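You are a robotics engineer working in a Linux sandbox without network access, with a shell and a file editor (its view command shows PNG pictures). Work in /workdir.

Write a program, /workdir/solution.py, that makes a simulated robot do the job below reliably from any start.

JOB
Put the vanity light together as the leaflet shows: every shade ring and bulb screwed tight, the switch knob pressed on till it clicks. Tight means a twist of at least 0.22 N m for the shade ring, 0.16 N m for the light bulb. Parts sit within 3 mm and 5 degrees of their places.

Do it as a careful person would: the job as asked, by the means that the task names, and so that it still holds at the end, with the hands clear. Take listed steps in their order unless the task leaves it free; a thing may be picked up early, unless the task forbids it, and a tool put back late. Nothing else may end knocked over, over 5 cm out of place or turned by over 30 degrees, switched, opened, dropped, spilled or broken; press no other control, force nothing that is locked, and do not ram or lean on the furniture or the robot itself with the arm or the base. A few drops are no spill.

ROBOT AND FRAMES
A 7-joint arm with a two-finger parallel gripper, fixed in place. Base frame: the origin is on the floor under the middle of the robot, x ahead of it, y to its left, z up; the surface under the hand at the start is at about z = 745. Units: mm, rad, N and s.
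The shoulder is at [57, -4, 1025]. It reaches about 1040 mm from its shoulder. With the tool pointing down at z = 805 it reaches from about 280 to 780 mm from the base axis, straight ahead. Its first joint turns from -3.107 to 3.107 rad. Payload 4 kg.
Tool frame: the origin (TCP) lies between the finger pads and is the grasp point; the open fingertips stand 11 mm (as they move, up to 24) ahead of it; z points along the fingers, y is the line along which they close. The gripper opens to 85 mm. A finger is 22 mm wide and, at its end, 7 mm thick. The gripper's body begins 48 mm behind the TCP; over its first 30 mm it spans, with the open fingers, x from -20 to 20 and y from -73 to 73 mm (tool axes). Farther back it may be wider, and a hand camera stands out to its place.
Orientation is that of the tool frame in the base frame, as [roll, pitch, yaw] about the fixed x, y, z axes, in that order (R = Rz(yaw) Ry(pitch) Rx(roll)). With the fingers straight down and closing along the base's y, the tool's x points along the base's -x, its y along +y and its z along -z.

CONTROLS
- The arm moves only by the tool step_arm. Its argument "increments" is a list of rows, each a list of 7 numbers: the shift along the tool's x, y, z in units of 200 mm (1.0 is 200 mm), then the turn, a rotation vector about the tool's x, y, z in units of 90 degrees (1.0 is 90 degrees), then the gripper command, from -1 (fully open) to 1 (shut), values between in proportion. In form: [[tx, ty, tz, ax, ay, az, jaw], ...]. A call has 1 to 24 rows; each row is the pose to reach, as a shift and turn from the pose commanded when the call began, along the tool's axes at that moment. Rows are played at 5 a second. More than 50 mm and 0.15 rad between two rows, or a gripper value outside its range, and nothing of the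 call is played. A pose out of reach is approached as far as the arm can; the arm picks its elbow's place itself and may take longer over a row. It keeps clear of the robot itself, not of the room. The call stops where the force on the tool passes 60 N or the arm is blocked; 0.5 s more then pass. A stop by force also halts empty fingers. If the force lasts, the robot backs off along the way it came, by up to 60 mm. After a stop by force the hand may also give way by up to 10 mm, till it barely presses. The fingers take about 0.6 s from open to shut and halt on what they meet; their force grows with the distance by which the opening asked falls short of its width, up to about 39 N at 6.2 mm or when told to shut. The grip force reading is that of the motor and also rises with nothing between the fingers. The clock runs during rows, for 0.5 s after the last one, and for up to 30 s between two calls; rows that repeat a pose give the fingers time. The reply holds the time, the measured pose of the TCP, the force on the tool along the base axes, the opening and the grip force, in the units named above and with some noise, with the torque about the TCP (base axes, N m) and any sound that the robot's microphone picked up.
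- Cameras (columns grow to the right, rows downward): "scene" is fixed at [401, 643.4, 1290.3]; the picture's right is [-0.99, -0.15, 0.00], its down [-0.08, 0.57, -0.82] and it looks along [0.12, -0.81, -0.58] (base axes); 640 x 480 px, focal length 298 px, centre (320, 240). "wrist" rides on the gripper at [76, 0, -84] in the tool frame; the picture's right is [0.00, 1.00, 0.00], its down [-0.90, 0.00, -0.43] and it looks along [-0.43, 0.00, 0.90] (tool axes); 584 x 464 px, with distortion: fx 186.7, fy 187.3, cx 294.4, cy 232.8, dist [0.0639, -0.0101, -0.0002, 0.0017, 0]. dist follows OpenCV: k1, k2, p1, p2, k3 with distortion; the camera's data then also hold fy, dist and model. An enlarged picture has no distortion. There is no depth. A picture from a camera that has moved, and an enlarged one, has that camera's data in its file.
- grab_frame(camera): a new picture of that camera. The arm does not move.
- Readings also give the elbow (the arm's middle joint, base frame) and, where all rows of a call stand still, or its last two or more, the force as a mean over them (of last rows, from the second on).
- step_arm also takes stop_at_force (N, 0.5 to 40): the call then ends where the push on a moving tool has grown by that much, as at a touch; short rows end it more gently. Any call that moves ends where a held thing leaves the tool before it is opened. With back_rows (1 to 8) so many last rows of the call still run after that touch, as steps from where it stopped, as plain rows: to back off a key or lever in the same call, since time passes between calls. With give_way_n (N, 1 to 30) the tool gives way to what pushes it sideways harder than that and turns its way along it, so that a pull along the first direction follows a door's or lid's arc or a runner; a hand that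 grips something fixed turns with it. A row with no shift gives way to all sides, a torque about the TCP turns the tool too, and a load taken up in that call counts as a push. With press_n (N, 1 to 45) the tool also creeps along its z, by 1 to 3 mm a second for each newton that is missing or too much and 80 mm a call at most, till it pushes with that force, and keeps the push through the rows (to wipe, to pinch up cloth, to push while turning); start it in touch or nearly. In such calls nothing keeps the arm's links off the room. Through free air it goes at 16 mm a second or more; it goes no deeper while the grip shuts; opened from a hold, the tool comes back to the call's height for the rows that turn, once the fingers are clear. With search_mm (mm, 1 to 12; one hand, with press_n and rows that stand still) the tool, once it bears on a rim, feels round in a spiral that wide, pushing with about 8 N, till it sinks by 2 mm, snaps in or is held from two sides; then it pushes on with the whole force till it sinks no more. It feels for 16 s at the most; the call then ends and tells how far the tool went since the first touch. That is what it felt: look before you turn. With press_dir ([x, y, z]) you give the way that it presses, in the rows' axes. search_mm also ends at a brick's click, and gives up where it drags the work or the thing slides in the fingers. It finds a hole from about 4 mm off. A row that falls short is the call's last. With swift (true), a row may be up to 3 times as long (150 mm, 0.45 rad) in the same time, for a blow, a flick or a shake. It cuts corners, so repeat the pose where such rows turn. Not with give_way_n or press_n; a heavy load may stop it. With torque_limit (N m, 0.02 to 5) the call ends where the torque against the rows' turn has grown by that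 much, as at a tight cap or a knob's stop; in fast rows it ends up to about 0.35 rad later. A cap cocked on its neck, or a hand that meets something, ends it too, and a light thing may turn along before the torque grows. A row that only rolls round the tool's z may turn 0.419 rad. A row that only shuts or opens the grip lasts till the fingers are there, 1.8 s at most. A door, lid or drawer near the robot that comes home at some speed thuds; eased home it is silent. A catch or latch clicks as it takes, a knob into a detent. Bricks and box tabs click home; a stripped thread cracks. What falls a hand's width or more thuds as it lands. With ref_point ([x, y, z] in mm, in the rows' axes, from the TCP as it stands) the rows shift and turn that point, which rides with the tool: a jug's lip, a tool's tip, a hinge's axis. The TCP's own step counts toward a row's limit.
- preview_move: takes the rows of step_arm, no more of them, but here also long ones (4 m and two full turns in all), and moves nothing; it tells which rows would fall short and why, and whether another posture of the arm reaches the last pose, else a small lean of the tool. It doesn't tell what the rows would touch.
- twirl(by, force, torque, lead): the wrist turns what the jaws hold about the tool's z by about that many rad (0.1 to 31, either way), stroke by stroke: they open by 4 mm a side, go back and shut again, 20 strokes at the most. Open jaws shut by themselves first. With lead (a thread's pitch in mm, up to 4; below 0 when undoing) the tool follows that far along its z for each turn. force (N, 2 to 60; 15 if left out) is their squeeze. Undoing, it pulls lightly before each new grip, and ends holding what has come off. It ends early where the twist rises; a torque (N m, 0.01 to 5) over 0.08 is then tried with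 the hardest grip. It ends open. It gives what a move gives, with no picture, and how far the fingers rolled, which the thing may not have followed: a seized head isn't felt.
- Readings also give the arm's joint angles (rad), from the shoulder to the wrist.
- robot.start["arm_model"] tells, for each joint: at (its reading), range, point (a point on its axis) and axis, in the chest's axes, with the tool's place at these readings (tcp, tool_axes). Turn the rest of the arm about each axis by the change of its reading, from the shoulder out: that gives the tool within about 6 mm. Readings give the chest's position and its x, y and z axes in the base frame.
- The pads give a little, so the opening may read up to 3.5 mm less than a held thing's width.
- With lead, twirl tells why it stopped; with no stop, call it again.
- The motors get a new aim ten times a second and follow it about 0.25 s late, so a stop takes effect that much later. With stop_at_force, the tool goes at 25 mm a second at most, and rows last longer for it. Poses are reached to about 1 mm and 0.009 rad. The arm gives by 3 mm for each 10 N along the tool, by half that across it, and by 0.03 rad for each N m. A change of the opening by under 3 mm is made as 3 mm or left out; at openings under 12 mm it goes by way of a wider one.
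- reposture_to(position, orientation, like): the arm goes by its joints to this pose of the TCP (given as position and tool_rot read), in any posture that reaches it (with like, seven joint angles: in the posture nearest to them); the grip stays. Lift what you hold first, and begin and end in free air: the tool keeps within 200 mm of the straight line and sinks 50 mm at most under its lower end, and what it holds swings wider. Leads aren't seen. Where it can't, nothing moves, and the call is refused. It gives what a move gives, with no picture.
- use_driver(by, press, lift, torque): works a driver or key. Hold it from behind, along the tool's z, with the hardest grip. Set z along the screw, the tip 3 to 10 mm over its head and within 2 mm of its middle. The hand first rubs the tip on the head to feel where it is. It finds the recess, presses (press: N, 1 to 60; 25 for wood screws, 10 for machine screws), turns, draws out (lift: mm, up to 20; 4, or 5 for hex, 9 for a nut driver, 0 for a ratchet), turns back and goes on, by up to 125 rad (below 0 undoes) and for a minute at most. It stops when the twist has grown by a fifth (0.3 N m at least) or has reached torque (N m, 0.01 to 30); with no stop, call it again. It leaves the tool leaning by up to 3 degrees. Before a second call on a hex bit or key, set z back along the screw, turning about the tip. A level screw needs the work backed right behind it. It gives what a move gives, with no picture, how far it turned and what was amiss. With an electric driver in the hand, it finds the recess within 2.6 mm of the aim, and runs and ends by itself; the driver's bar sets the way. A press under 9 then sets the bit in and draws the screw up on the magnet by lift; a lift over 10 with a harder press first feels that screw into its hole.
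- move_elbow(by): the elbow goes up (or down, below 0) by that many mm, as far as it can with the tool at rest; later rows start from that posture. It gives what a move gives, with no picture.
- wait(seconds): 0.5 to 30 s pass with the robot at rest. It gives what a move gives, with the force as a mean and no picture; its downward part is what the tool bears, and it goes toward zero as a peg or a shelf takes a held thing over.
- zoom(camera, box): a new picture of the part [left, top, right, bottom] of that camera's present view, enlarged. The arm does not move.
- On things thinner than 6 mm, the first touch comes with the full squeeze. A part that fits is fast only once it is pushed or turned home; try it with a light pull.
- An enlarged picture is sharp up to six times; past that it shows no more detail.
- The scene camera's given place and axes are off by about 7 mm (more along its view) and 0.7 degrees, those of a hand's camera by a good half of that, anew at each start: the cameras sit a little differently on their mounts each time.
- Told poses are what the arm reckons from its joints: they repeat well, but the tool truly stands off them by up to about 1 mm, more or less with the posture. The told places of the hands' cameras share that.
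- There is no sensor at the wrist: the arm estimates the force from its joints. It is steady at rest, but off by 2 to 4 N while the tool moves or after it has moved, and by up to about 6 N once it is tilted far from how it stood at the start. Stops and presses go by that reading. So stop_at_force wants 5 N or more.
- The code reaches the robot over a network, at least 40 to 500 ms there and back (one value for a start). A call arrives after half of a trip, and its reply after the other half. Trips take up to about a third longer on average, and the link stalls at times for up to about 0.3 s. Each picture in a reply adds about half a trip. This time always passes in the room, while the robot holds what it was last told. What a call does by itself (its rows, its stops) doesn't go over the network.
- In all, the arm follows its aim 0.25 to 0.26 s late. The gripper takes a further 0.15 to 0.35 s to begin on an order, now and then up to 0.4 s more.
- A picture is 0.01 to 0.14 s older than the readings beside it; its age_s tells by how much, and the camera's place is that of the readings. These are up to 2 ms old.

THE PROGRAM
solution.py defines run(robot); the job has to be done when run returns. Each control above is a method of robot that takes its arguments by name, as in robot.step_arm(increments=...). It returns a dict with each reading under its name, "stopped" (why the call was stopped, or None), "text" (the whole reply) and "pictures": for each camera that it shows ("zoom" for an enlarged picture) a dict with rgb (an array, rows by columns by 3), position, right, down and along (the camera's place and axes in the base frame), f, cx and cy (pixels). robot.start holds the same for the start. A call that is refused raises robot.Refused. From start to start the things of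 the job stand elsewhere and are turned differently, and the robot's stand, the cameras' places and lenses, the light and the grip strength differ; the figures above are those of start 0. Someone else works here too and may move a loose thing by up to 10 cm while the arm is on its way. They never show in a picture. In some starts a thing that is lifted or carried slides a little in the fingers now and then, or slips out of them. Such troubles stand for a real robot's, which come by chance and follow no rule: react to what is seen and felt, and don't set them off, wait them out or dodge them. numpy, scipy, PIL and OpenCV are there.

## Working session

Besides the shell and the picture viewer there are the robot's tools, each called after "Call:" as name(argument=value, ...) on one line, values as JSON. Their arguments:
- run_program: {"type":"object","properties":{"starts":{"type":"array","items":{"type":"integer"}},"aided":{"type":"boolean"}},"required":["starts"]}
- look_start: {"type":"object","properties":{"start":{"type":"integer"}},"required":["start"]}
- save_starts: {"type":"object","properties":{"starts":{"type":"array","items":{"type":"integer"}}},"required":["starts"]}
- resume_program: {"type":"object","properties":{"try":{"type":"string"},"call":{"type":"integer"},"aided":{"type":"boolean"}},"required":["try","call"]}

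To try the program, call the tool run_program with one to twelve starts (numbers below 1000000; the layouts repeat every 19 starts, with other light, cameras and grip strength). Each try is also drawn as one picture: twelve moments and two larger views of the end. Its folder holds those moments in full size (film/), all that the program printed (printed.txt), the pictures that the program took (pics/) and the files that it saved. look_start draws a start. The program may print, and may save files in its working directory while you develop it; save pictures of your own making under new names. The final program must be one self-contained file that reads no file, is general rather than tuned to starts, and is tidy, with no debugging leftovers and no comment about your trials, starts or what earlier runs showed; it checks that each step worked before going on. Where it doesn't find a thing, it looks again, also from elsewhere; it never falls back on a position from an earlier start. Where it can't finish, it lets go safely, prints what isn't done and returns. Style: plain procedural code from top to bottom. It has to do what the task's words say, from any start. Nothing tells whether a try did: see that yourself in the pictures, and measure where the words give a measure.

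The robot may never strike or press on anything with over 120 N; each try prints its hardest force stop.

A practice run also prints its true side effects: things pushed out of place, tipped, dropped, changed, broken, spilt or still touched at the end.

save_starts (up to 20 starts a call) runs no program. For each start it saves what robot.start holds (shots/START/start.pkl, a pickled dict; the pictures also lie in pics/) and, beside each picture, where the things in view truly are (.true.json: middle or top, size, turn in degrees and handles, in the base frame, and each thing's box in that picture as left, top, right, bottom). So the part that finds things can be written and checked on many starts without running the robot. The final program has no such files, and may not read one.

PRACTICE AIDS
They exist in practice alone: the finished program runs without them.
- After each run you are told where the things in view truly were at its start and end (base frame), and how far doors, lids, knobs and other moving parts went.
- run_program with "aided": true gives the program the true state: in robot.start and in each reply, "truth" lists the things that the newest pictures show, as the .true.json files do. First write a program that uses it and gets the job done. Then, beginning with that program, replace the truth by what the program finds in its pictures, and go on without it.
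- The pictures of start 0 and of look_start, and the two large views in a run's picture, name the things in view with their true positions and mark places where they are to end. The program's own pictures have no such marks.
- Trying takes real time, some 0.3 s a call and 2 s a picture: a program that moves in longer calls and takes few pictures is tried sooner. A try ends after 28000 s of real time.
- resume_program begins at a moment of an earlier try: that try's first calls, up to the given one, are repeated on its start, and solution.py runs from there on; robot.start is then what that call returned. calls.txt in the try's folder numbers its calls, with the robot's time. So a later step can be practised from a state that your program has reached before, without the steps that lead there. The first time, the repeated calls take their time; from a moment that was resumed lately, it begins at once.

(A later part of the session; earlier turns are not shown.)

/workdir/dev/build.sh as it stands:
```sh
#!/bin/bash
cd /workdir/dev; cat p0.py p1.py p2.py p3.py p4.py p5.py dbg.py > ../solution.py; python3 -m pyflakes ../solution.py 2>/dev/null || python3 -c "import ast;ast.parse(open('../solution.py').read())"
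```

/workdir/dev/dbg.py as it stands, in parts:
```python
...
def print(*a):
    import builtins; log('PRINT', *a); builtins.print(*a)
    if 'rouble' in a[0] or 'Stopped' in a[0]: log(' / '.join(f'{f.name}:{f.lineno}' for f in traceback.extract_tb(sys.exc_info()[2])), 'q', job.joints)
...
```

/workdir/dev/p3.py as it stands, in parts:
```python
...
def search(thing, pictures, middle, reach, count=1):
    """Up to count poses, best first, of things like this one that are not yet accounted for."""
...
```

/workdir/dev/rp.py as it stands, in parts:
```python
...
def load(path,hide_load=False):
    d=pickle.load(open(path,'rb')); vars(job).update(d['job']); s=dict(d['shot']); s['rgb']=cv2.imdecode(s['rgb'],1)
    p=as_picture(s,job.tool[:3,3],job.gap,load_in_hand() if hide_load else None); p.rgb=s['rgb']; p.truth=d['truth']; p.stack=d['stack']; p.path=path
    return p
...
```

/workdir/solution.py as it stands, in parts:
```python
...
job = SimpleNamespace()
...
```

```bash
cd /workdir; ls runs/037_start214/film | head -20; python3 - <<'E'
import cv2,glob,numpy as np
for s in (214,217):
    print(s,[ (f.split('/')[-1],cv2.imread(f).shape) for f in sorted(glob.glob(f'/workdir/runs/037_start{s}/film/*.png'))][-3:])
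E
awk '{print}' runs/037_start217/calls.txt | sed -n 60,130p | tr '\n' ';'
```

```text
00_0s.png
01_35s.png
02_72s.png
03_124s.png
04_199s.png
05_280s.png
06_434s.png
07_673s.png
08_941s.png
09_1124s.png
10_1368s.png
11_1565s.png
214 [('09_1124s.png', (400, 640, 3)), ('10_1368s.png', (400, 640, 3)), ('11_1565s.png', (400, 640, 3))]
217 [('09_1007s.png', (400, 640, 3)), ('10_1164s.png', (400, 640, 3)), ('11_1389s.png', (400, 640, 3))]
60 119.2 s step_arm;61 119.3 s preview_move;62 122.1 s step_arm;63 122.2 s zoom;64 122.4 s zoom;65 122.6 s preview_move;66 123.8 s step_arm;67 125.0 s step_arm;68 128.2 s step_arm;69 129.8 s step_arm;70 132.0 s step_arm;71 132.1 s preview_move;72 133.3 s step_arm;73 133.4 s zoom;74 133.7 s preview_move;75 134.9 s step_arm;76 136.7 s step_arm;77 139.7 s step_arm;78 142.3 s step_arm;79 144.9 s step_arm;80 146.7 s step_arm;81 147.9 s step_arm;82 150.1 s step_arm;83 150.2 s preview_move;84 151.4 s step_arm;85 151.6 s zoom;86 153.4 s preview_move;87 157.4 s step_arm;88 157.5 s zoom;89 160.8 s step_arm;90 161.4 s preview_move;91 161.5 s preview_move;92 166.5 s step_arm;93 166.6 s zoom;94 168.3 s step_arm;95 171.9 s step_arm;96 175.7 s step_arm;97 177.5 s step_arm;98 179.3 s step_arm;99 179.5 s preview_move;100 184.5 s step_arm;101 187.1 s step_arm;102 190.8 s step_arm;103 192.4 s step_arm;104 194.6 s step_arm;105 196.4 s preview_move;106 200.2 s step_arm;107 200.3 s zoom;108 201.1 s preview_move;109 204.9 s step_arm;110 205.0 s zoom;111 207.3 s step_arm;112 207.6 s preview_move;113 207.7 s preview_move;114 211.5 s step_arm;115 211.6 s zoom;116 213.3 s step_arm;117 216.9 s step_arm;118 220.7 s step_arm;119 222.5 s step_arm;120 224.3 s step_arm;121 226.8 s step_arm;122 228.6 s preview_move;123 232.4 s step_arm;124 232.5 s zoom;125 233.3 s preview_move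;126 237.1 s step_arm;127 237.2 s zoom;128 239.5 s step_arm;129 239.8 s preview_move;130 240.0 s preview_move;
```

View /workdir/runs/037_start214/film.png

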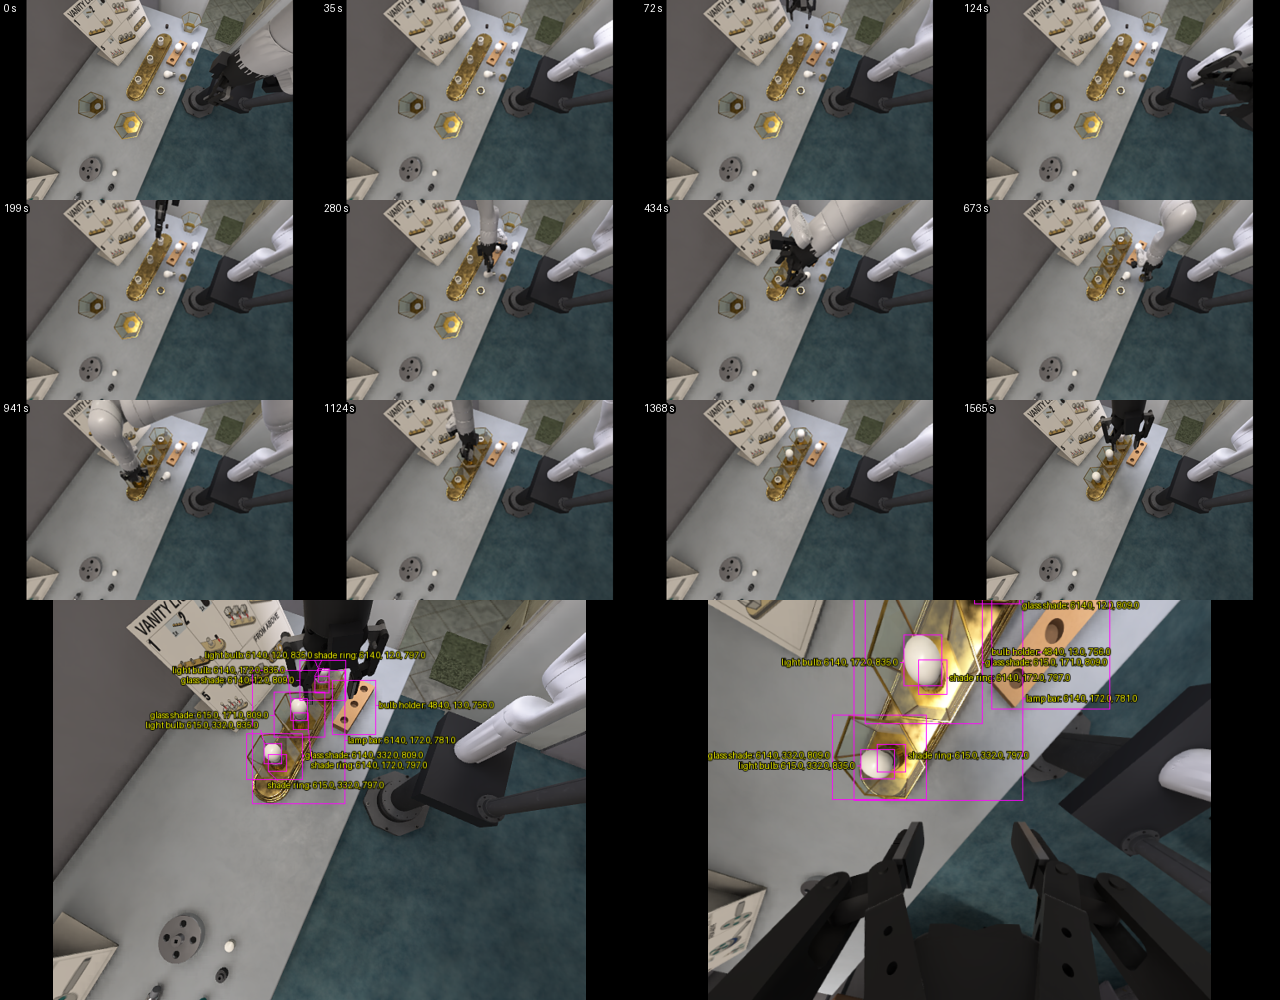

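```bash
cd /workdir && cat > dev/y28.py <<'E'
import cv2,glob,json,numpy as np,sys
def pics(run):
    z=[int(l.split()[0]) for l in open(f'/workdir/runs/{run}/calls.txt') if l.split()[-1]=='zoom']
    return dict(zip(z,sorted(glob.glob(f'/workdir/runs/{run}/pics/*_zoom.png'))))
def show(items,cols=4,out='/workdir/v/a.jpg',size=(380,302)):
    ims=[]
    for run,n in items:
        im=cv2.resize(cv2.imread(pics(run)[n]),size,interpolation=cv2.INTER_AREA); cv2.putText(im,f'{run[-3:]} #{n}',(5,20),0,.6,(0,255,0),2); ims.append(im)
    ims+=[np.zeros_like(ims[0])]*(-len(ims)%cols)
    cv2.imwrite(out,np.vstack([np.hstack(ims[i:i+cols]) for i in range(0,len(ims),cols)]))
E
python3 - <<'E'
exec(open('/workdir/dev/y28.py').read())
a='037_start214'; b='037_start217'
print(list(pics(a))); print(list(pics(b)))
for n,f in pics(b).items():
    if 85<n<260: print(n,np.round(json.load(open(f[:-3]+'json'))['position']),end='; ')
E
```

```text
[4, 6, 8, 10, 12, 14, 16, 18, 20, 22, 25, 26, 29, 30, 34, 37, 40, 46, 48, 50, 52, 54, 56, 58, 60, 62, 64, 70, 72, 74, 76, 78, 80, 82, 84, 86, 88, 94, 99, 104, 112, 113, 122, 134, 137, 143, 168, 173, 178, 186, 187, 196, 199, 202, 207, 215, 216, 225, 228, 231, 236, 244, 245, 254, 257, 260, 265, 273, 274, 283, 301, 304, 307, 312, 320, 321, 330, 350, 353, 356, 361, 369, 370, 379, 397, 400, 403, 408, 417, 418, 427, 445, 448, 451, 457, 466, 467, 476, 494, 500, 502, 504, 506, 508, 510, 512, 514, 516, 518, 523, 526, 531, 539, 540, 549, 567]
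[4, 6, 8, 10, 12, 14, 16, 18, 20, 22, 26, 27, 30, 31, 34, 37, 40, 45, 50, 55, 63, 64, 73, 85, 88, 93, 107, 110, 115, 124, 127, 132, 140, 141, 150, 153, 158, 163, 171, 172, 181, 184, 187, 192, 201, 202, 211, 214, 217, 222, 230, 231, 240, 259, 262, 265, 270, 278, 279, 288, 306, 309, 312, 317, 325, 326, 335, 356, 359, 362, 367, 376, 377, 386, 404, 407, 410, 415, 424, 425, 434, 452, 455, 458, 464, 473, 474, 483, 501]
88 [ 532.  -79. 1106.]; 93 [ 494. -148.  959.]; 107 [ 631.   47. 1108.]; 110 [ 575.  366. 1124.]; 115 [722. 312. 957.]; 124 [ 600.   76. 1107.]; 127 [ 450.  468. 1108.]; 132 [614. 463. 957.]; 140 [ 691.  165. 1000.]; 141 [ 691.  165. 1000.]; 150 [672. 249. 970.]; 153 [ 600.   77. 1106.]; 158 [ 426. -265. 1106.]; 163 [ 552. -188.  957.]; 171 [612. -41. 986.]; 172 [612. -41. 986.]; 181 [663. -72. 968.]; 184 [ 600.   77. 1106.]; 187 [ 560.  393. 1125.]; 192 [640. 510. 958.]; 201 [590. 125. 986.]; 202 [590. 125. 986.]; 211 [610. 119. 984.]; 214 [ 600.   75. 1107.]; 217 [ 488.  184. 1107.]; 222 [582. 181. 948.]; 230 [660. 228. 973.]; 231 [660. 228. 973.]; 240 [678. 241. 942.]; 259 [660. 134. 942.]; 
```

```bash
cd /workdir && python3 - <<'E'
exec(open('/workdir/dev/y28.py').read())
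a='037_start214'; b='037_start217'
show([(a,134),(a,137),(a,523),(a,549),(b,110),(b,115),(b,127),(b,187)])
E
```

```text
(no output)
```

View /workdir/v/a.jpg

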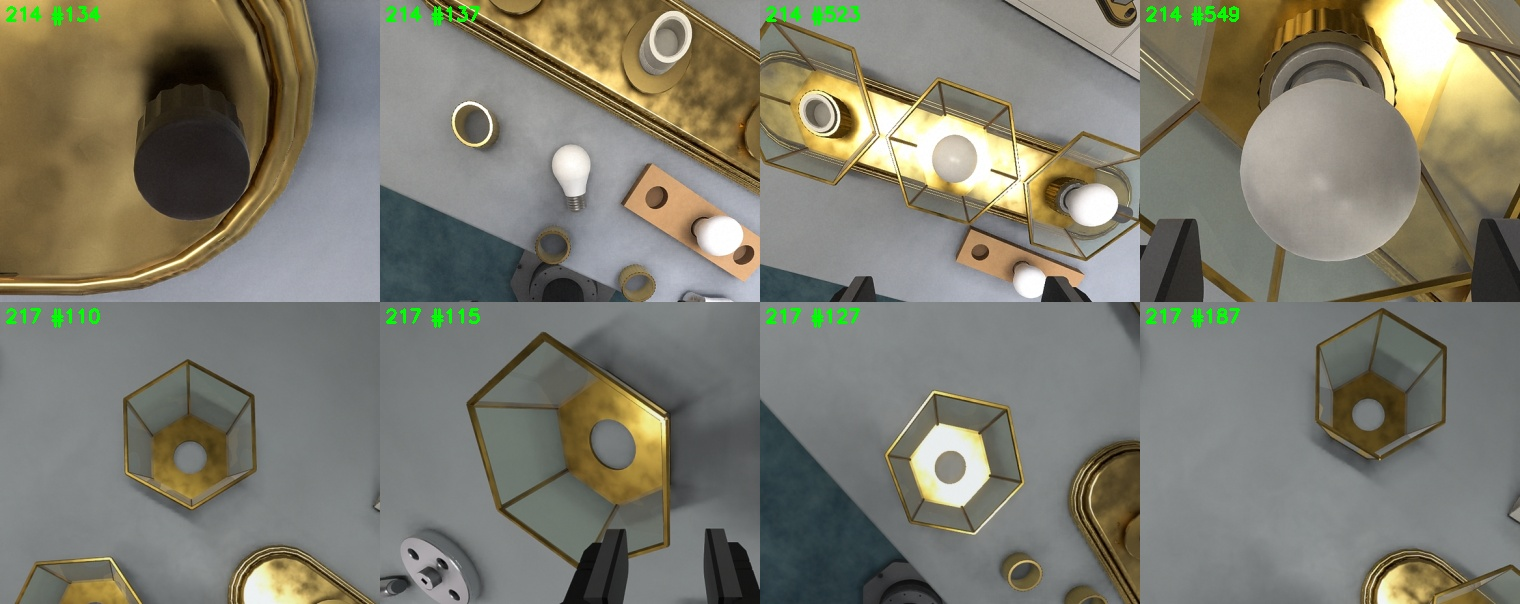

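Call:
run_program(starts=[220,221,222,223,224,225,226,227,228,229])

```text
start 220: the program ran to its end; ended at 1324 s after 469 calls; force stops 0; side effects: none; picture: runs/038_start220/film.png
truly, at the start (base frame, mm): lamp bar middle [491.0, 378.0, 781.0], turned -45.0 degrees; glass shade middle [439.0, 751.0, 775.0], turned -175.0 degrees; glass shade middle [194.0, 643.0, 775.0], turned 152.0 degrees; glass shade middle [652.0, -13.0, 775.0], turned -62.0 degrees; shade ring middle [451.0, 107.0, 760.0], turned 133.0 degrees; light bulb middle [360.0, 196.0, 765.0], turned -102.0 degrees; shade ring middle [214.0, 360.0, 760.0], turned -63.0 degrees; light bulb middle [481.0, 193.0, 790.0], turned -40.0 degrees; shade ring middle [322.0, 316.0, 760.0], turned 41.0 degrees; light bulb middle [811.0, 163.0, 765.0], turned -97.0 degrees; switch knob middle [745.0, 272.0, 756.0], turned 60.0 degrees; bulb holder middle [481.0, 193.0, 756.0], turned -40.0 degrees
truly, at the end (base frame, mm): lamp bar middle [491.0, 378.0, 781.0], turned -45.0 degrees; glass shade middle [492.0, 378.0, 809.0], turned 135.0 degrees; glass shade middle [378.0, 491.0, 809.0], turned 135.0 degrees; glass shade middle [605.0, 265.0, 809.0], turned -45.0 degrees; shade ring middle [605.0, 265.0, 797.0], turned 138.0 degrees; light bulb middle [378.0, 491.0, 835.0], turned 111.0 degrees; shade ring middle [378.0, 491.0, 797.0], turned -69.0 degrees; light bulb middle [605.0, 265.0, 835.0], turned -45.0 degrees; shade ring middle [491.0, 378.0, 797.0], turned 16.0 degrees; light bulb middle [491.0, 378.0, 835.0], turned -60.0 degrees; switch knob middle [670.0, 200.0, 783.0], turned 61.0 degrees; bulb holder middle [482.0, 193.0, 756.0], turned -40.0 degrees
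Tightened a ring to 0.62 N m.
Tightened a ring to 0.46 N m.
Tightened a ring to 0.47 N m.
Tightened a bulb to 0.91 N m.
Tightened a bulb to 1.04 N m.
Tightened a bulb to 0.98 N m.
The vanity light is assembled.

start 221: the program ran to its end; ended at 1356 s after 498 calls; force stops 0; side effects: none; picture: runs/038_start221/film.png
truly, at the start (base frame, mm): lamp bar middle [565.0, 270.0, 781.0], turned -90.0 degrees; glass shade middle [732.0, 686.0, 775.0], turned 4.0 degrees; glass shade middle [477.0, 737.0, 775.0], turned 9.0 degrees; glass shade middle [534.0, -134.0, 775.0], turned -127.0 degrees; shade ring middle [451.0, 521.0, 760.0], turned 145.0 degrees; light bulb middle [347.0, 212.0, 765.0], turned -33.0 degrees; shade ring middle [372.0, 431.0, 760.0], turned 140.0 degrees; light bulb middle [410.0, 140.0, 790.0], turned -90.0 degrees; shade ring middle [381.0, 327.0, 760.0], turned 133.0 degrees; light bulb middle [788.0, 33.0, 765.0], turned 97.0 degrees; switch knob middle [472.0, 141.0, 756.0], turned 61.0 degrees; bulb holder middle [410.0, 140.0, 756.0], turned -90.0 degrees; leaflet middle [800.0, 325.0, 878.0], turned -91.0 degrees
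truly, at the end (base frame, mm): lamp bar middle [565.0, 269.0, 781.0], turned -90.0 degrees; glass shade middle [566.0, 270.0, 809.0], turned -30.0 degrees; glass shade middle [565.0, 429.0, 809.0], turned -30.0 degrees; glass shade middle [566.0, 109.0, 809.0], turned -90.0 degrees; shade ring middle [565.0, 429.0, 797.0], turned 117.0 degrees; light bulb middle [565.0, 429.0, 835.0], turned 162.0 degrees; shade ring middle [565.0, 109.0, 797.0], turned 100.0 degrees; light bulb middle [565.0, 109.0, 835.0], turned -105.0 degrees; shade ring middle [565.0, 269.0, 797.0], turned 90.0 degrees; light bulb middle [565.0, 269.0, 835.0], turned 122.0 degrees; switch knob middle [564.0, 17.0, 783.0], turned 47.0 degrees; bulb holder middle [410.0, 140.0, 756.0], turned -90.0 degrees; leaflet middle [800.0, 325.0, 878.0], turned -91.0 degrees
Tightened a ring to 0.62 N m.
Tightened a ring to 0.63 N m.
Tightened a ring to 0.78 N m.
Tightened a bulb to 1.29 N m.
Tightened a bulb to 1.22 N m.
Tightened a bulb to 1.14 N m.
The vanity light is assembled.

start 222: the program ran to its end; ended at 1421 s after 478 calls; force stops 0; side effects: none; picture: runs/038_start222/film.png
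truly, at the start (base frame, mm): lamp bar middle [659.0, 120.0, 781.0], turned -90.0 degrees; glass shade middle [871.0, 478.0, 775.0], turned 9.0 degrees; glass shade middle [535.0, 527.0, 775.0], turned 59.0 degrees; glass shade middle [531.0, -299.0, 775.0], turned -103.0 degrees; shade ring middle [517.0, 173.0, 760.0], turned 93.0 degrees; light bulb middle [400.0, -91.0, 762.0], turned 177.0 degrees; shade ring middle [464.0, 248.0, 760.0], turned 10.0 degrees; light bulb middle [586.0, -167.0, 765.0], turned -62.0 degrees; shade ring middle [764.0, 52.0, 760.0], turned -175.0 degrees; light bulb middle [417.0, 36.0, 765.0], turned -154.0 degrees; switch knob middle [848.0, -151.0, 756.0], turned 29.0 degrees; bulb holder middle [510.0, -10.0, 756.0], turned -90.0 degrees
truly, at the end (base frame, mm): lamp bar middle [659.0, 120.0, 781.0], turned -90.0 degrees; glass shade middle [660.0, 120.0, 809.0], turned -30.0 degrees; glass shade middle [659.0, 280.0, 809.0], turned 30.0 degrees; glass shade middle [658.0, -41.0, 809.0], turned -91.0 degrees; shade ring middle [659.0, 120.0, 797.0], turned 86.0 degrees; light bulb middle [659.0, 280.0, 835.0], turned 145.0 degrees; shade ring middle [659.0, 280.0, 797.0], turned 5.0 degrees; light bulb middle [658.0, -40.0, 835.0], turned -81.0 degrees; shade ring middle [658.0, -40.0, 797.0], turned 154.0 degrees; light bulb middle [659.0, 120.0, 835.0], turned -112.0 degrees; switch knob middle [658.0, -132.0, 783.0], turned 75.0 degrees; bulb holder middle [510.0, -10.0, 756.0], turned -90.0 degrees
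Tightened a ring to 0.46 N m.
Tightened a ring to 0.52 N m.
Tightened a ring to 0.52 N m.
Tightened a bulb to 0.71 N m.
Tightened a bulb to 0.68 N m.
Tightened a bulb to 0.68 N m.
The vanity light is assembled.

start 223: the program ran to its end; ended at 1393 s after 511 calls; force stops 0; side effects: none; picture: runs/038_start223/film.png
truly, at the start (base frame, mm): lamp bar middle [615.0, 220.0, 781.0], turned -90.0 degrees; glass shade middle [643.0, 672.0, 775.0], turned -86.0 degrees; glass shade middle [449.0, 617.0, 775.0], turned 82.0 degrees; glass shade middle [461.0, -156.0, 775.0], turned 177.0 degrees; shade ring middle [492.0, 389.0, 760.0], turned -25.0 degrees; light bulb middle [740.0, 185.0, 765.0], turned 65.0 degrees; shade ring middle [413.0, 410.0, 760.0], turned -149.0 degrees; light bulb middle [433.0, 192.0, 790.0], turned -105.0 degrees; shade ring middle [472.0, -23.0, 760.0], turned 51.0 degrees; light bulb middle [685.0, -106.0, 765.0], turned 126.0 degrees; switch knob middle [671.0, -189.0, 756.0], turned -118.0 degrees; bulb holder middle [433.0, 192.0, 756.0], turned -105.0 degrees
truly, at the end (base frame, mm): lamp bar middle [614.0, 221.0, 781.0], turned -90.0 degrees; glass shade middle [613.0, 222.0, 809.0], turned -150.0 degrees; glass shade middle [614.0, 381.0, 809.0], turned 90.0 degrees; glass shade middle [615.0, 61.0, 809.0], turned -150.0 degrees; shade ring middle [614.0, 381.0, 797.0], turned -54.0 degrees; light bulb middle [615.0, 61.0, 835.0], turned -86.0 degrees; shade ring middle [614.0, 221.0, 797.0], turned 164.0 degrees; light bulb middle [614.0, 221.0, 835.0], turned -105.0 degrees; shade ring middle [615.0, 61.0, 797.0], turned 54.0 degrees; light bulb middle [614.0, 381.0, 835.0], turned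 101.0 degrees; switch knob middle [615.0, -31.0, 783.0], turned -121.0 degrees; bulb holder middle [433.0, 192.0, 756.0], turned -105.0 degrees
Tightened a ring to 0.89 N m.
Tightened a ring to 0.53 N m.
Tightened a ring to 0.71 N m.
Tightened a bulb to 1.29 N m.
Tightened a bulb to 1.30 N m.
Tightened a bulb to 1.19 N m.
The vanity light is assembled.

start 224: the program ran to its end; ended at 1496 s after 561 calls; force stops 0; side effects: none; picture: runs/038_start224/film.png
truly, at the start (base frame, mm): lamp bar middle [615.0, 170.0, 781.0], turned -90.0 degrees; glass shade middle [726.0, 642.0, 775.0], turned 143.0 degrees; glass shade middle [470.0, 454.0, 775.0], turned -82.0 degrees; glass shade middle [419.0, -167.0, 775.0], turned -92.0 degrees; shade ring middle [484.0, 262.0, 760.0], turned 47.0 degrees; light bulb middle [713.0, 185.0, 765.0], turned 161.0 degrees; shade ring middle [384.0, 115.0, 760.0], turned -56.0 degrees; light bulb middle [728.0, -149.0, 765.0], turned 173.0 degrees; shade ring middle [387.0, -3.0, 760.0], turned -120.0 degrees; light bulb middle [489.0, 3.0, 790.0], turned -91.0 degrees; switch knob middle [624.0, -178.0, 756.0], turned -171.0 degrees; bulb holder middle [489.0, 78.0, 756.0], turned -91.0 degrees
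truly, at the end (base frame, mm): lamp bar middle [616.0, 169.0, 781.0], turned -90.0 degrees; glass shade middle [616.0, 168.0, 809.0], turned 90.0 degrees; glass shade middle [617.0, 329.0, 809.0], turned -90.0 degrees; glass shade middle [616.0, 10.0, 809.0], turned -90.0 degrees; shade ring middle [615.0, 329.0, 797.0], turned 33.0 degrees; light bulb middle [615.0, 329.0, 835.0], turned -162.0 degrees; shade ring middle [616.0, 169.0, 797.0], turned -56.0 degrees; light bulb middle [616.0, 169.0, 835.0], turned -75.0 degrees; shade ring middle [616.0, 9.0, 797.0], turned -107.0 degrees; light bulb middle [616.0, 9.0, 835.0], turned -90.0 degrees; switch knob middle [616.0, -83.0, 783.0], turned -156.0 degrees; bulb holder middle [489.0, 78.0, 756.0], turned -91.0 degrees
Tightened a ring to 0.40 N m.
Tightened a ring to 0.34 N m.
Trouble: the ring slipped out of the fingers.
Tightened a ring to 0.34 N m.
Tightened a bulb to 0.51 N m.
Tightened a bulb to 0.49 N m.
Tightened a bulb to 0.55 N m.
The vanity light is assembled.

start 225: the program ran to its end; ended at 1370 s after 510 calls; force stops 0; side effects: none; picture: runs/038_start225/film.png
truly, at the start (base frame, mm): lamp bar middle [565.0, 170.0, 781.0], turned -90.0 degrees; glass shade middle [794.0, 601.0, 775.0], turned 29.0 degrees; glass shade middle [527.0, 597.0, 775.0], turned -103.0 degrees; glass shade middle [375.0, -191.0, 775.0], turned 58.0 degrees; shade ring middle [418.0, 432.0, 760.0], turned 89.0 degrees; light bulb middle [357.0, 27.0, 765.0], turned 35.0 degrees; shade ring middle [433.0, 240.0, 760.0], turned -5.0 degrees; light bulb middle [690.0, 145.0, 765.0], turned -12.0 degrees; shade ring middle [405.0, 360.0, 760.0], turned 82.0 degrees; light bulb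 middle [776.0, -50.0, 765.0], turned -41.0 degrees; switch knob middle [672.0, -273.0, 756.0], turned 101.0 degrees; bulb holder middle [410.0, 40.0, 756.0], turned -90.0 degrees; leaflet middle [825.0, 266.0, 878.0], turned -93.0 degrees
truly, at the end (base frame, mm): lamp bar middle [564.0, 170.0, 781.0], turned -90.0 degrees; glass shade middle [565.0, 170.0, 809.0], turned -30.0 degrees; glass shade middle [564.0, 329.0, 809.0], turned -150.0 degrees; glass shade middle [564.0, 11.0, 809.0], turned 90.0 degrees; shade ring middle [564.0, 10.0, 797.0], turned 46.0 degrees; light bulb middle [564.0, 330.0, 835.0], turned 111.0 degrees; shade ring middle [564.0, 170.0, 797.0], turned -13.0 degrees; light bulb middle [564.0, 10.0, 835.0], turned 105.0 degrees; shade ring middle [564.0, 330.0, 797.0], turned 40.0 degrees; light bulb middle [564.0, 170.0, 835.0], turned 151.0 degrees; switch knob middle [564.0, -82.0, 783.0], turned 111.0 degrees; bulb holder middle [410.0, 40.0, 756.0], turned -90.0 degrees; leaflet middle [825.0, 266.0, 878.0], turned -93.0 degrees
Tightened a ring to 0.56 N m.
Tightened a ring to 0.70 N m.
Tightened a ring to 0.56 N m.
Tightened a bulb to 1.09 N m.
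Tightened a bulb to 1.26 N m.
Tightened a bulb to 1.31 N m.
The vanity light is assembled.

start 226: the program ran to its end; ended at 1320 s after 477 calls; force stops 0; side effects: none; picture: runs/038_start226/film.png
truly, at the start (base frame, mm): lamp bar middle [657.0, 129.0, 781.0], turned -85.0 degrees; glass shade middle [809.0, 507.0, 775.0], turned -2.0 degrees; glass shade middle [566.0, 571.0, 775.0], turned 79.0 degrees; glass shade middle [442.0, -251.0, 775.0], turned 153.0 degrees; shade ring middle [428.0, 419.0, 760.0], turned 148.0 degrees; light bulb middle [384.0, -46.0, 765.0], turned -18.0 degrees; shade ring middle [511.0, 419.0, 760.0], turned -109.0 degrees; light bulb middle [341.0, 80.0, 762.0], turned -149.0 degrees; shade ring middle [518.0, 173.0, 760.0], turned 30.0 degrees; light bulb middle [435.0, 315.0, 765.0], turned -176.0 degrees; switch knob middle [630.0, -287.0, 756.0], turned 28.0 degrees; bulb holder middle [460.0, -10.0, 756.0], turned -90.0 degrees
truly, at the end (base frame, mm): lamp bar middle [656.0, 130.0, 781.0], turned -85.0 degrees; glass shade middle [656.0, 128.0, 809.0], turned -25.0 degrees; glass shade middle [641.0, 289.0, 809.0], turned 35.0 degrees; glass shade middle [670.0, -30.0, 809.0], turned 155.0 degrees; shade ring middle [670.0, -30.0, 797.0], turned 83.0 degrees; light bulb middle [670.0, -30.0, 835.0], turned -136.0 degrees; shade ring middle [642.0, 289.0, 797.0], turned -155.0 degrees; light bulb middle [656.0, 130.0, 835.0], turned 165.0 degrees; shade ring middle [656.0, 130.0, 797.0], turned 8.0 degrees; light bulb middle [642.0, 289.0, 835.0], turned 161.0 degrees; switch knob middle [678.0, -121.0, 783.0], turned 53.0 degrees; bulb holder middle [460.0, -10.0, 756.0],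 turned -90.0 degrees; leaflet middle [877.0, 138.0, 878.0], turned -94.0 degrees
Tightened a ring to 0.62 N m.
Trouble: the fingers did not close on the ring (gap 0.0).
Tightened a ring to 1.01 N m.
Tightened a ring to 0.64 N m.
Tightened a bulb to 1.20 N m.
Tightened a bulb to 1.25 N m.
Tightened a bulb to 1.39 N m.
The vanity light is assembled.

start 227: the program ran to its end; ended at 1454 s after 529 calls; force stops 0; side effects: none; picture: runs/038_start227/film.png
truly, at the start (base frame, mm): lamp bar middle [565.0, 220.0, 781.0], turned -90.0 degrees; glass shade middle [672.0, 627.0, 775.0], turned 179.0 degrees; glass shade middle [447.0, 665.0, 775.0], turned 159.0 degrees; glass shade middle [384.0, -137.0, 775.0], turned 144.0 degrees; shade ring middle [393.0, 380.0, 760.0], turned 139.0 degrees; light bulb middle [677.0, -86.0, 765.0], turned -144.0 degrees; shade ring middle [351.0, 496.0, 760.0], turned 83.0 degrees; light bulb middle [430.0, 93.0, 765.0], turned -59.0 degrees; shade ring middle [433.0, 276.0, 760.0], turned 154.0 degrees; light bulb middle [700.0, -201.0, 765.0], turned -143.0 degrees; switch knob middle [619.0, -171.0, 756.0], turned 179.0 degrees
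truly, at the end (base frame, mm): lamp bar middle [565.0, 220.0, 781.0], turned -90.0 degrees; glass shade middle [565.0, 220.0, 809.0], turned 150.0 degrees; glass shade middle [566.0, 380.0, 809.0], turned 150.0 degrees; glass shade middle [566.0, 61.0, 809.0], turned 150.0 degrees; shade ring middle [565.0, 380.0, 797.0], turned 98.0 degrees; light bulb middle [565.0, 220.0, 835.0], turned -52.0 degrees; shade ring middle [565.0, 60.0, 797.0], turned 38.0 degrees; light bulb middle [565.0, 60.0, 835.0], turned 81.0 degrees; shade ring middle [565.0, 220.0, 797.0], turned 141.0 degrees; light bulb middle [565.0, 380.0, 835.0], turned 147.0 degrees; switch knob middle [565.0, -32.0, 783.0], turned -166.0 degrees; bulb holder middle [377.0, 101.0, 756.0], turned -88.0 degrees
Trouble: the fingers met something on their way to the shade.
Tightened a ring to 0.55 N m.
Tightened a ring to 0.49 N m.
Tightened a ring to 0.58 N m.
Tightened a bulb to 0.88 N m.
Tightened a bulb to 0.72 N m.
Tightened a bulb to 0.78 N m.
The vanity light is assembled.

start 228: the program ran to its end; ended at 1622 s after 522 calls; force stops 0; side effects: none; picture: runs/038_start228/film.png
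truly, at the start (base frame, mm): lamp bar middle [659.0, -98.0, 781.0], turned -85.0 degrees; glass shade middle [840.0, 290.0, 775.0], turned -97.0 degrees; glass shade middle [473.0, 276.0, 775.0], turned -100.0 degrees; glass shade middle [432.0, -459.0, 775.0], turned -116.0 degrees; shade ring middle [508.0, 99.0, 760.0], turned 117.0 degrees; light bulb middle [408.0, -48.0, 765.0], turned 119.0 degrees; shade ring middle [714.0, 250.0, 760.0], turned 103.0 degrees; light bulb middle [400.0, -259.0, 765.0], turned -26.0 degrees; shade ring middle [510.0, -28.0, 760.0], turned 11.0 degrees; light bulb middle [589.0, -509.0, 765.0], turned -137.0 degrees; switch knob middle [654.0, -454.0, 756.0], turned -162.0 degrees; center cap middle [500.0, 585.0, 752.0], turned -90.0 degrees
truly, at the end (base frame, mm): lamp bar middle [659.0, -98.0, 781.0], turned -85.0 degrees; glass shade middle [659.0, -99.0, 809.0], turned -85.0 degrees; glass shade middle [643.0, 61.0, 809.0], turned -145.0 degrees; glass shade middle [672.0, -258.0, 809.0], turned -85.0 degrees; shade ring middle [644.0, 61.0, 797.0], turned 116.0 degrees; light bulb middle [644.0, 61.0, 835.0], turned 65.0 degrees; shade ring middle [659.0, -98.0, 797.0], turned 77.0 degrees; light bulb middle [659.0, -98.0, 835.0], turned 110.0 degrees; shade ring middle [673.0, -257.0, 797.0], turned -14.0 degrees; light bulb middle [673.0, -257.0, 835.0], turned -153.0 degrees; switch knob middle [681.0, -349.0, 783.0], turned -161.0 degrees; bulb holder middle [460.0, -210.0, 756.0], turned -90.0 degrees; leaflet middle [911.0, -43.0, 878.0], turned -86.0 degrees
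Tightened a ring to 0.48 N m.
Tightened a ring to 0.53 N m.
Tightened a ring to 0.53 N m.
Tightened a bulb to 0.68 N m.
Tightened a bulb to 0.81 N m.
Tightened a bulb to 0.62 N m.
The vanity light is assembled.

start 229: the program ran to its end; ended at 1533 s after 507 calls; force stops 0; side effects: none; picture: runs/038_start229/film.png
truly, at the start (base frame, mm): lamp bar middle [615.0, 270.0, 781.0], turned -90.0 degrees; glass shade middle [801.0, 598.0, 775.0], turned -160.0 degrees; glass shade middle [475.0, 689.0, 775.0], turned -117.0 degrees; glass shade middle [494.0, -131.0, 775.0], turned -99.0 degrees; shade ring middle [384.0, 231.0, 760.0], turned 176.0 degrees; light bulb middle [413.0, 312.0, 765.0], turned -27.0 degrees; shade ring middle [480.0, 430.0, 760.0], turned 82.0 degrees; light bulb middle [380.0, 125.0, 765.0], turned -174.0 degrees; shade ring middle [482.0, 345.0, 760.0], turned 101.0 degrees; light bulb middle [408.0, 63.0, 765.0], turned 21.0 degrees; switch knob middle [728.0, -70.0, 756.0], turned 129.0 degrees; bulb holder middle [460.0, 140.0, 756.0], turned -90.0 degrees
truly, at the end (base frame, mm): lamp bar middle [615.0, 270.0, 781.0], turned -90.0 degrees; glass shade middle [615.0, 269.0, 809.0], turned 150.0 degrees; glass shade middle [616.0, 431.0, 809.0], turned -150.0 degrees; glass shade middle [616.0, 111.0, 809.0], turned -90.0 degrees; shade ring middle [615.0, 270.0, 797.0], turned 168.0 degrees; light bulb middle [615.0, 270.0, 835.0], turned -32.0 degrees; shade ring middle [615.0, 110.0, 797.0], turned 44.0 degrees; light bulb middle [615.0, 110.0, 835.0], turned 144.0 degrees; shade ring middle [615.0, 430.0, 797.0], turned 84.0 degrees; light bulb middle [615.0, 430.0, 835.0], turned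 123.0 degrees; switch knob middle [615.0, 18.0, 783.0], turned 128.0 degrees; bulb holder middle [460.0, 140.0, 756.0], turned -90.0 degrees
Tightened a ring to 0.85 N m.
Tightened a ring to 0.55 N m.
Tightened a ring to 0.64 N m.
Tightened a bulb to 1.29 N m.
Tightened a bulb to 1.19 N m.
Tightened a bulb to 1.21 N m.
The vanity light is assembled.
```

```bash
cd /workdir; cat dev/y14.py; cat > dev/scen6.py <<'E'


_next = next_step
def next_step():
    if all(p.done for p in job.parts if p.kind == 'ring'):
        for p in job.parts: p.done = True
        return
    _next()
E
bash dev/build.sh && cat dev/scen6.py >> solution.py
```

```text
import sys,glob,re,pickle,numpy as np,os
for r in sorted(glob.glob('runs/'+sys.argv[1])):
    if not os.path.exists(r+'/log.txt'): continue
    L=open(r+'/log.txt').read().splitlines()
    last=None; tw=[]; out=[]
    for l in L:
        m=re.match(r'\[(\d+) \d+s\] inspect (ring|bulb)',l)
        if m:
            n=int(m[1]); kind=m[2]
            z=pickle.load(open(f'{r}/z{n:03d}.pkl','rb'))
            cur=None
            if z['truth']:
                j=z['job']; parts=[p for p in j['parts'] if p.kind==kind and p.socket is not None and not p.done]
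                if parts:
                    P=parts[0].pose[:2,3]
                    ts=[t for t in z['truth'] if t['name'].endswith(kind)]
                    t=min(ts,key=lambda t:np.linalg.norm(np.array(t['centre'][:2])-P))
                    cur=t['yaw']
            if tw:
                d=None if cur is None or last is None else (last-cur+180)%360-180
                out.append(f'{kind[0]} {sum(tw):.2f}({"+".join(f"{t:.2f}" for t in tw[1:])}) {d}')
            tw=[]; last=cur
        m=re.match(r'\[(\d+) \d+s\] twirl ([-\d.]+)',l)
        if m: tw.append(float(m[2]))
    print(r[5:],' | '.join(out))
```

Call:
run_program(starts=[224,216], aided=true)

```text
start 224: the program ran to its end; ended at 1092 s after 466 calls; force stops 0; side effects: bar ring2 on the floor; picture: runs/039_start224/film.png
truly, at the start (base frame, mm): lamp bar middle [615.0, 170.0, 781.0], turned -90.0 degrees; glass shade middle [726.0, 642.0, 775.0], turned 143.0 degrees; glass shade middle [470.0, 454.0, 775.0], turned -82.0 degrees; glass shade middle [419.0, -167.0, 775.0], turned -92.0 degrees; shade ring middle [484.0, 262.0, 760.0], turned 47.0 degrees; light bulb middle [713.0, 185.0, 765.0], turned 161.0 degrees; shade ring middle [384.0, 115.0, 760.0], turned -56.0 degrees; light bulb middle [728.0, -149.0, 765.0], turned 173.0 degrees; shade ring middle [387.0, -3.0, 760.0], turned -120.0 degrees; light bulb middle [489.0, 3.0, 790.0], turned -91.0 degrees; switch knob middle [624.0, -178.0, 756.0], turned -171.0 degrees; bulb holder middle [489.0, 78.0, 756.0], turned -91.0 degrees
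truly, at the end (base frame, mm): lamp bar middle [615.0, 170.0, 781.0], turned -90.0 degrees; glass shade middle [615.0, 171.0, 809.0], turned 90.0 degrees; glass shade middle [616.0, 329.0, 809.0], turned -90.0 degrees; glass shade middle [614.0, 10.0, 809.0], turned -90.0 degrees; shade ring middle [615.0, 330.0, 797.0], turned 31.0 degrees; light bulb middle [750.0, 98.0, 765.0], turned 56.0 degrees; shade ring middle [615.0, 170.0, 797.0], turned -68.0 degrees; light bulb middle [728.0, -149.0, 765.0], turned 173.0 degrees; shade ring middle [204.0, -286.0, 20.0], turned -87.0 degrees; light bulb middle [489.0, 3.0, 790.0], turned -91.0 degrees; switch knob middle [615.0, -82.0, 783.0], turned -166.0 degrees
Trouble: the ring slipped out of the fingers.
Tightened a ring to 0.36 N m.
Tightened a ring to 0.34 N m.
Trouble: a ring is not where it was.
Not done: ring, bulb, bulb, bulb.

start 216: the program ran to its end; ended at 948 s after 368 calls; force stops 0; side effects: none; picture: runs/039_start216/film.png
truly, at the start (base frame, mm): lamp bar middle [715.0, 120.0, 781.0], turned -90.0 degrees; glass shade middle [781.0, 570.0, 775.0], turned -150.0 degrees; glass shade middle [561.0, 451.0, 775.0], turned 95.0 degrees; glass shade middle [713.0, -271.0, 775.0], turned 78.0 degrees; shade ring middle [604.0, 284.0, 760.0], turned 88.0 degrees; light bulb middle [615.0, -24.0, 765.0], turned -107.0 degrees; shade ring middle [518.0, 294.0, 760.0], turned -76.0 degrees; light bulb middle [597.0, 183.0, 765.0], turned 19.0 degrees; shade ring middle [505.0, 156.0, 760.0], turned 29.0 degrees; light bulb middle [480.0, -97.0, 765.0], turned -172.0 degrees; switch knob middle [813.0, 117.0, 756.0], turned 114.0 degrees; bulb holder middle [560.0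, -10.0, 756.0], turned -90.0 degrees
truly, at the end (base frame, mm): lamp bar middle [715.0, 120.0, 781.0], turned -90.0 degrees; glass shade middle [715.0, 120.0, 809.0], turned -150.0 degrees; glass shade middle [715.0, 280.0, 809.0], turned 90.0 degrees; glass shade middle [714.0, -39.0, 809.0], turned 90.0 degrees; shade ring middle [715.0, -40.0, 797.0], turned 62.0 degrees; light bulb middle [591.0, -170.0, 765.0], turned 57.0 degrees; shade ring middle [715.0, 280.0, 797.0], turned -75.0 degrees; light bulb middle [592.0, 193.0, 765.0], turned -103.0 degrees; shade ring middle [715.0, 120.0, 797.0], turned -3.0 degrees; light bulb middle [480.0, -97.0, 765.0], turned -172.0 degrees; switch knob middle [715.0, -132.0, 783.0], turned 108.0 degrees; bulb holder middle [560.0, -10.0, 756.0], turned -90.0 degrees
Tightened a ring to 0.55 N m.
Tightened a ring to 0.54 N m.
Tightened a ring to 0.42 N m.
The vanity light is assembled.
```

```bash
cd /workdir && python3 dev/final.py; python3 dev/y14.py '039*'; grep -hE "twists|twirl|PRINT|>> .*(left|thud)" runs/039_start224/log.txt runs/039_start216/log.txt | cut -c1-220; n=$(grep -n "left the tool" runs/039_start224/trace.txt | head -1 | cut -d: -f1); sed -n "$((n-7)),$((n+4))p" runs/039_start224/trace.txt | cut -c1-330
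```

```text
unused top: ['run']
1802 lines; longest 120 0 over 120
039_start216 r 19.11(5.11) 10.0 | r 18.92(4.92) 11.0 | r 19.03(5.03) 10.0
039_start224 r 18.76(4.76) 9.0 | r 18.94(4.94) 9.0
[212 379s]   >> step_arm stopped in row 6: the held thing left the tool; the commanded pose is  thud [470.1, 6.4, 904.8] [0.2, 0.7, -0.4] 3.2
[213 382s]   >> wait None thud [470.3, 6.3, 904.7] [0.0, 0.5, 0.0] 0.0
[213 382s] PRINT Trouble: the ring slipped out of the fingers.
[303 634s] twirl 14.0 None [-0.15 -0.74 -6.54] 70.4
[304 666s] twirl 4.76 the twist at the wrist rose to the torque asked for [-0.45 -0.94 -8.64] 70.4
[321 689s] twists [-0.1   0.39  0.33  0.19  0.07  0.03 -0.05  0.23  0.37  0.21  0.23  0.16  0.08  0.04]
[323 693s] PRINT Tightened a ring to 0.36 N m.
[361 815s] twirl 14.0 None [-0.65  0.05 -6.68] 71.2
[362 854s] twirl 4.94 the twist at the wrist rose to the torque asked for [-0.25 -0.35 -8.88] 70.7
[379 879s] twists [ 0.37  0.23  0.09 -0.02 -0.28  0.14  0.34  0.15  0.04 -0.   -0.1   0.09  0.3   0.22]
[381 883s] PRINT Tightened a ring to 0.34 N m.
[440 1024s] PRINT Trouble: a ring is not where it was.
[466 1092s] PRINT Not done: ring, bulb, bulb, bulb.
[243 514s] twirl 14.0 None [-0.48  0.91 -5.32] 70.8
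[244 554s] twirl 5.11 the twist at the wrist rose to the torque asked for [-0.98  0.81 -7.02] 70.8
[259 575s] twists [ 0.33  0.15 -0.05  0.22  0.5   0.65  0.32  0.14  0.19  0.15  0.27  0.5 ]
[261 579s] PRINT Tightened a ring to 0.55 N m.
[299 700s] twirl 14.0 None [-0.65  0.01 -5.37] 70.8
[300 740s] twirl 4.92 the twist at the wrist rose to the torque asked for [-0.15 -0.19 -7.07] 70.4
[311 756s] twists [ 0.6   0.48  0.25  0.15 -0.05 -0.08  0.36  0.54]
[313 760s] PRINT Tightened a ring to 0.54 N m.
[351 884s] twirl 14.0 None [ 0.01 -0.07 -6.16] 70.8
[352 925s] twirl 5.03 the twist at the wrist rose to the torque asked for [ 0.01  0.13 -7.06] 70.8
[361 938s] twists [ 0.35  0.19 -0.    0.38  0.47  0.4 ]
[363 942s] PRINT Tightened a ring to 0.42 N m.
[368 948s] PRINT The vanity light is assembled.
205 364.4 zoom take_picture<picture_of<pick_up<bring {'camera': 'wrist', 'box': [239, 175, 351, 264]} rows 0 p None F None T None gap None ff None q None None None
    bar [615, 170, 781] -90 0; shade [615, 171, 809] 90 0; shade [616, 330, 809] -90 0; shade [614, 10, 809] -90 0; ring [484, 262, 760] 47 0; bulb [750, 98, 765] 56 79; ring [384, 115, 760] -56 0; bulb [728, -149, 765] 173 79; ring [387, -3, 760] -120 0; bulb [489, 3, 790] -91 0; knob [615, -82, 783] -166 0; holder [489, 78, 75
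206 366.3 step_arm play<follow<pick_up<bring {} rows 5 p [387.4, -2.8, 839.8] F [-0.2, 1.0, -0.5] T [-0.15, 0.03, -0.07] gap 57.9 ff 0.0 q [0.105, 0.384, 0.147, 2.194, -0.099, 0.567, -0.316] None None
207 370.1 step_arm play<feel_way<pick_up<bring {'stop_at_force': 8.0} rows 16 p [388.0, -2.8, 809.3] F [-0.1, 1.3, -0.3] T [-0.17, 0.06, -0.03] gap 57.9 ff 0.1 q [0.086, 0.464, 0.126, 2.224, -0.124, 0.459, -0.295] None None
208 373.8 step_arm play<feel_way<pick_up<bring {'stop_at_force': 8.0} rows 15 p [387.6, -1.9, 779.9] F [-1.1, 1.3, -0.5] T [-0.18, -0.04, -0.02] gap 57.9 ff 0.1 q [0.066, 0.545, 0.099, 2.246, -0.145, 0.353, -0.278] None None
209 375.7 step_arm play<set_fingers<pick_up<bring {} rows 4 p [387.6, -1.9, 780.0] F [-0.9, 1.4, -0.5] T [-0.18, -0.03, -0.01] gap 47.7 ff 28.2 q [0.066, 0.545, 0.099, 2.246, -0.145, 0.354, -0.276] None None
210 377.5 step_arm play<follow<pick_up<bring {} rows 6 p [387.6, -2.4, 805.3] F [-0.4, 1.0, -1.2] T [-0.07, 0.06, -0.14] gap 47.2 ff 26.9 q [0.084, 0.475, 0.122, 2.229, -0.127, 0.443, -0.291] None None
212 379.4 step_arm play<follow<viewpoint<take_aim {} rows 12 p [470.1, 6.4, 904.8] F [0.2, 0.7, -0.4] T [-0.12, 0.09, -0.09] gap 3.2 ff 3.0 q [0.138, 0.41, 0.173, 1.84, -0.087, 0.909, -0.393] stopped in row 6: the held thing left the tool; the commanded pose is now the measured one thud
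213 381.6 wait play<follow<viewpoint<take_aim {'seconds': 1.5} rows 0 p [470.3, 6.3, 904.7] F [0.0, 0.5, 0.0] T [-0.1, 0.08, -0.05] gap 0.0 ff 22.7 q [0.138, 0.41, 0.171, 1.84, -0.087, 0.908, -0.393] None thud
214 383.4 step_arm play<set_fingers<get_hand_free<attempt {} rows 4 p [470.3, 6.3, 904.7] F [0.1, 0.5, 0.0] T [-0.08, 0.09, -0.05] gap 20.0 ff 0.0 q [0.138, 0.41, 0.171, 1.84, -0.087, 0.908, -0.393] None None
215 385.9 step_arm play<follow<withdraw<get_hand_free {} rows 9 p [470.2, 6.5, 959.5] F [-0.5, -0.2, -0.4] T [-0.02, 0.02, -0.09] gap 20.0 ff 0.1 q [0.147, 0.335, 0.18, 1.749, -0.068, 1.073, -0.412] None None
217 388.1 step_arm play<follow<overlook<look_round {} rows 7 p [438.8, 32.6, 1015.3] F [-0.5, 1.6, 0.0] T [-0.18, 0.0, -0.17] gap 85.1 ff 0.0 q [0.131, 0.206, 0.065, 1.728, -0.017, 1.21, 0.026] None None
```

```bash
cd /workdir && grep -H "slipped out" runs/0{2,3}*/printed.txt | sed 's/runs.//; s/.printed.txt:Trouble: the / /; s/ slipped.*//' | tr '\n' ';'; echo; ls -d runs/0{2,3}* | wc -l; cat > dev/y29.py <<'E'
import glob,re,numpy as np
for d in sorted(glob.glob('/workdir/runs/0[23]*')):
    try: L=[l for l in open(d+'/trace.txt') if not l.startswith('    ')]
    except: continue
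    for i,l in enumerate(L):
        if 'left the tool' in l:
            j=max(k for k in range(i) if 'set_fingers<pick_up' in L[k]) if any('set_fingers<pick_up' in x for x in L[:i]) else None
            if j is None: continue
            P=lambda s:np.array(eval(re.search(r' p (\[.*?\])',s)[1])); G=lambda s:re.search(r'gap (\S+) ff (\S+)',s).groups()
            print(d[-14:],'gap,ff',G(L[j]),'pick',P(L[j]).round(),'stop',P(l).round(),l.split()[3][5:45],re.search(r'stopped in row \d+',l)[0][11:],re.search(r'rows \d+',l)[0])
E
python3 dev/y29.py
```

```text
020_start38/printed.txt:Trouble while recovering: the ring;022_start51 bulb;023_start57 ring;023_start70 ring;023_start74 ring;024_start104 shade;024_start104 bulb;024_start104 bulb;024_start76 knob;024_start76 ring;024_start76 ring;024_start76 ring;024_start77 shade;024_start77 bulb;024_start77 bulb;024_start78 knob;024_start78 ring;024_start78 ring;024_start79 knob;024_start80 shade;024_start80 bulb;024_start80 bulb;024_start81 knob;024_start82 knob;024_start83 bulb;024_start83 shade;024_start83 ring;024_start83 bulb;024_start83 bulb;024_start84 knob;025_start86 knob;025_start86 ring;025_start86 ring;025_start87 knob;025_start87 ring;025_start87 ring;025_start88 ring;025_start88 ring;025_start88 ring;025_start88 ring;025_start88 ring;025_start89 knob;025_start89 ring;025_start89 ring;025_start90 knob;025_start90 ring;025_start90 ring;025_start90 ring;025_start90 ring;025_start91 ring;025_start91 ring;025_start91 ring;025_start91 ring;025_start91 ring;025_start92 knob;025_start92 ring;025_start92 ring;025_start93 knob;025_start93 ring;025_start93 ring;025_start94 ring;025_start94 ring;025_start94 ring;025_start94 ring;025_start94 ring;025_start94 ring;025_start95 knob;025_start95 ring;025_start95 ring;025_start95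 ring;026_start100 ring;032_start112 ring;032_start114 ring;035_start206 bulb;035_start207 ring;038_start224 ring;039_start224 ring;
142
ns/020_start38 gap,ff ('48.0', '47.3') pick [510. -28. 780.] stop [528. -40. 907.] w<viewpoint<put_on<bring row 5 rows 12
ns/022_start51 gap,ff ('46.5', '49.9') pick [ 421. -100.  781.] stop [ 421. -100.  806.] follow<pick_up<bring row 6 rows 6
ns/023_start57 gap,ff ('48.0', '39.9') pick [509. -27. 780.] stop [523. -20. 905.] follow<viewpoint<put_on row 4 rows 12
ns/023_start70 gap,ff ('47.9', '26.1') pick [465. 249. 781.] stop [491. 254. 906.] follow<viewpoint<put_on row 5 rows 12
ns/023_start74 gap,ff ('47.7', '33.8') pick [519. 174. 779.] stop [519. 174. 804.] follow<pick_up<bring row 6 rows 6
ns/024_start83 gap,ff ('45.8', '40.5') pick [615.  -6. 789.] stop [609.  79. 852.] follow<travel<lay_down row 12 rows 22
ns/024_start83 gap,ff ('47.6', '40.4') pick [593. 133. 780.] stop [602. 120. 906.] follow<viewpoint<take_aim row 5 rows 18
ns/025_start90 gap,ff ('47.5', '33.7') pick [492. 390. 779.] stop [492. 389. 804.] follow<pick_up<bring row 5 rows 6
ns/025_start90 gap,ff ('47.2', '34.0') pick [ 477. -139.  779.] stop [ 477. -139.  805.] follow<pick_up<bring row 5 rows 6
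ns/025_start94 gap,ff ('47.1', '41.2') pick [387. 388. 779.] stop [398. 379. 904.] follow<viewpoint<take_aim row 4 rows 18
ns/025_start95 gap,ff ('47.5', '35.1') pick [383.  62. 780.] stop [403.  51. 905.] follow<viewpoint<take_aim row 4 rows 21
s/026_start100 gap,ff ('48.0', '40.9') pick [469. 323. 780.] stop [475. 323. 904.] follow<viewpoint<take_aim row 4 rows 12
s/032_start112 gap,ff ('47.6', '42.6') pick [428. 419. 780.] stop [428. 420. 805.] follow<pick_up<bring row 6 rows 6
s/032_start114 gap,ff ('48.0', '30.1') pick [508.  98. 780.] stop [549.  56. 905.] follow<viewpoint<take_aim row 6 rows 17
s/039_start224 gap,ff ('47.7', '28.2') pick [388.  -2. 780.] stop [470.   6. 905.] follow<viewpoint<take_aim row 6 rows 12
```

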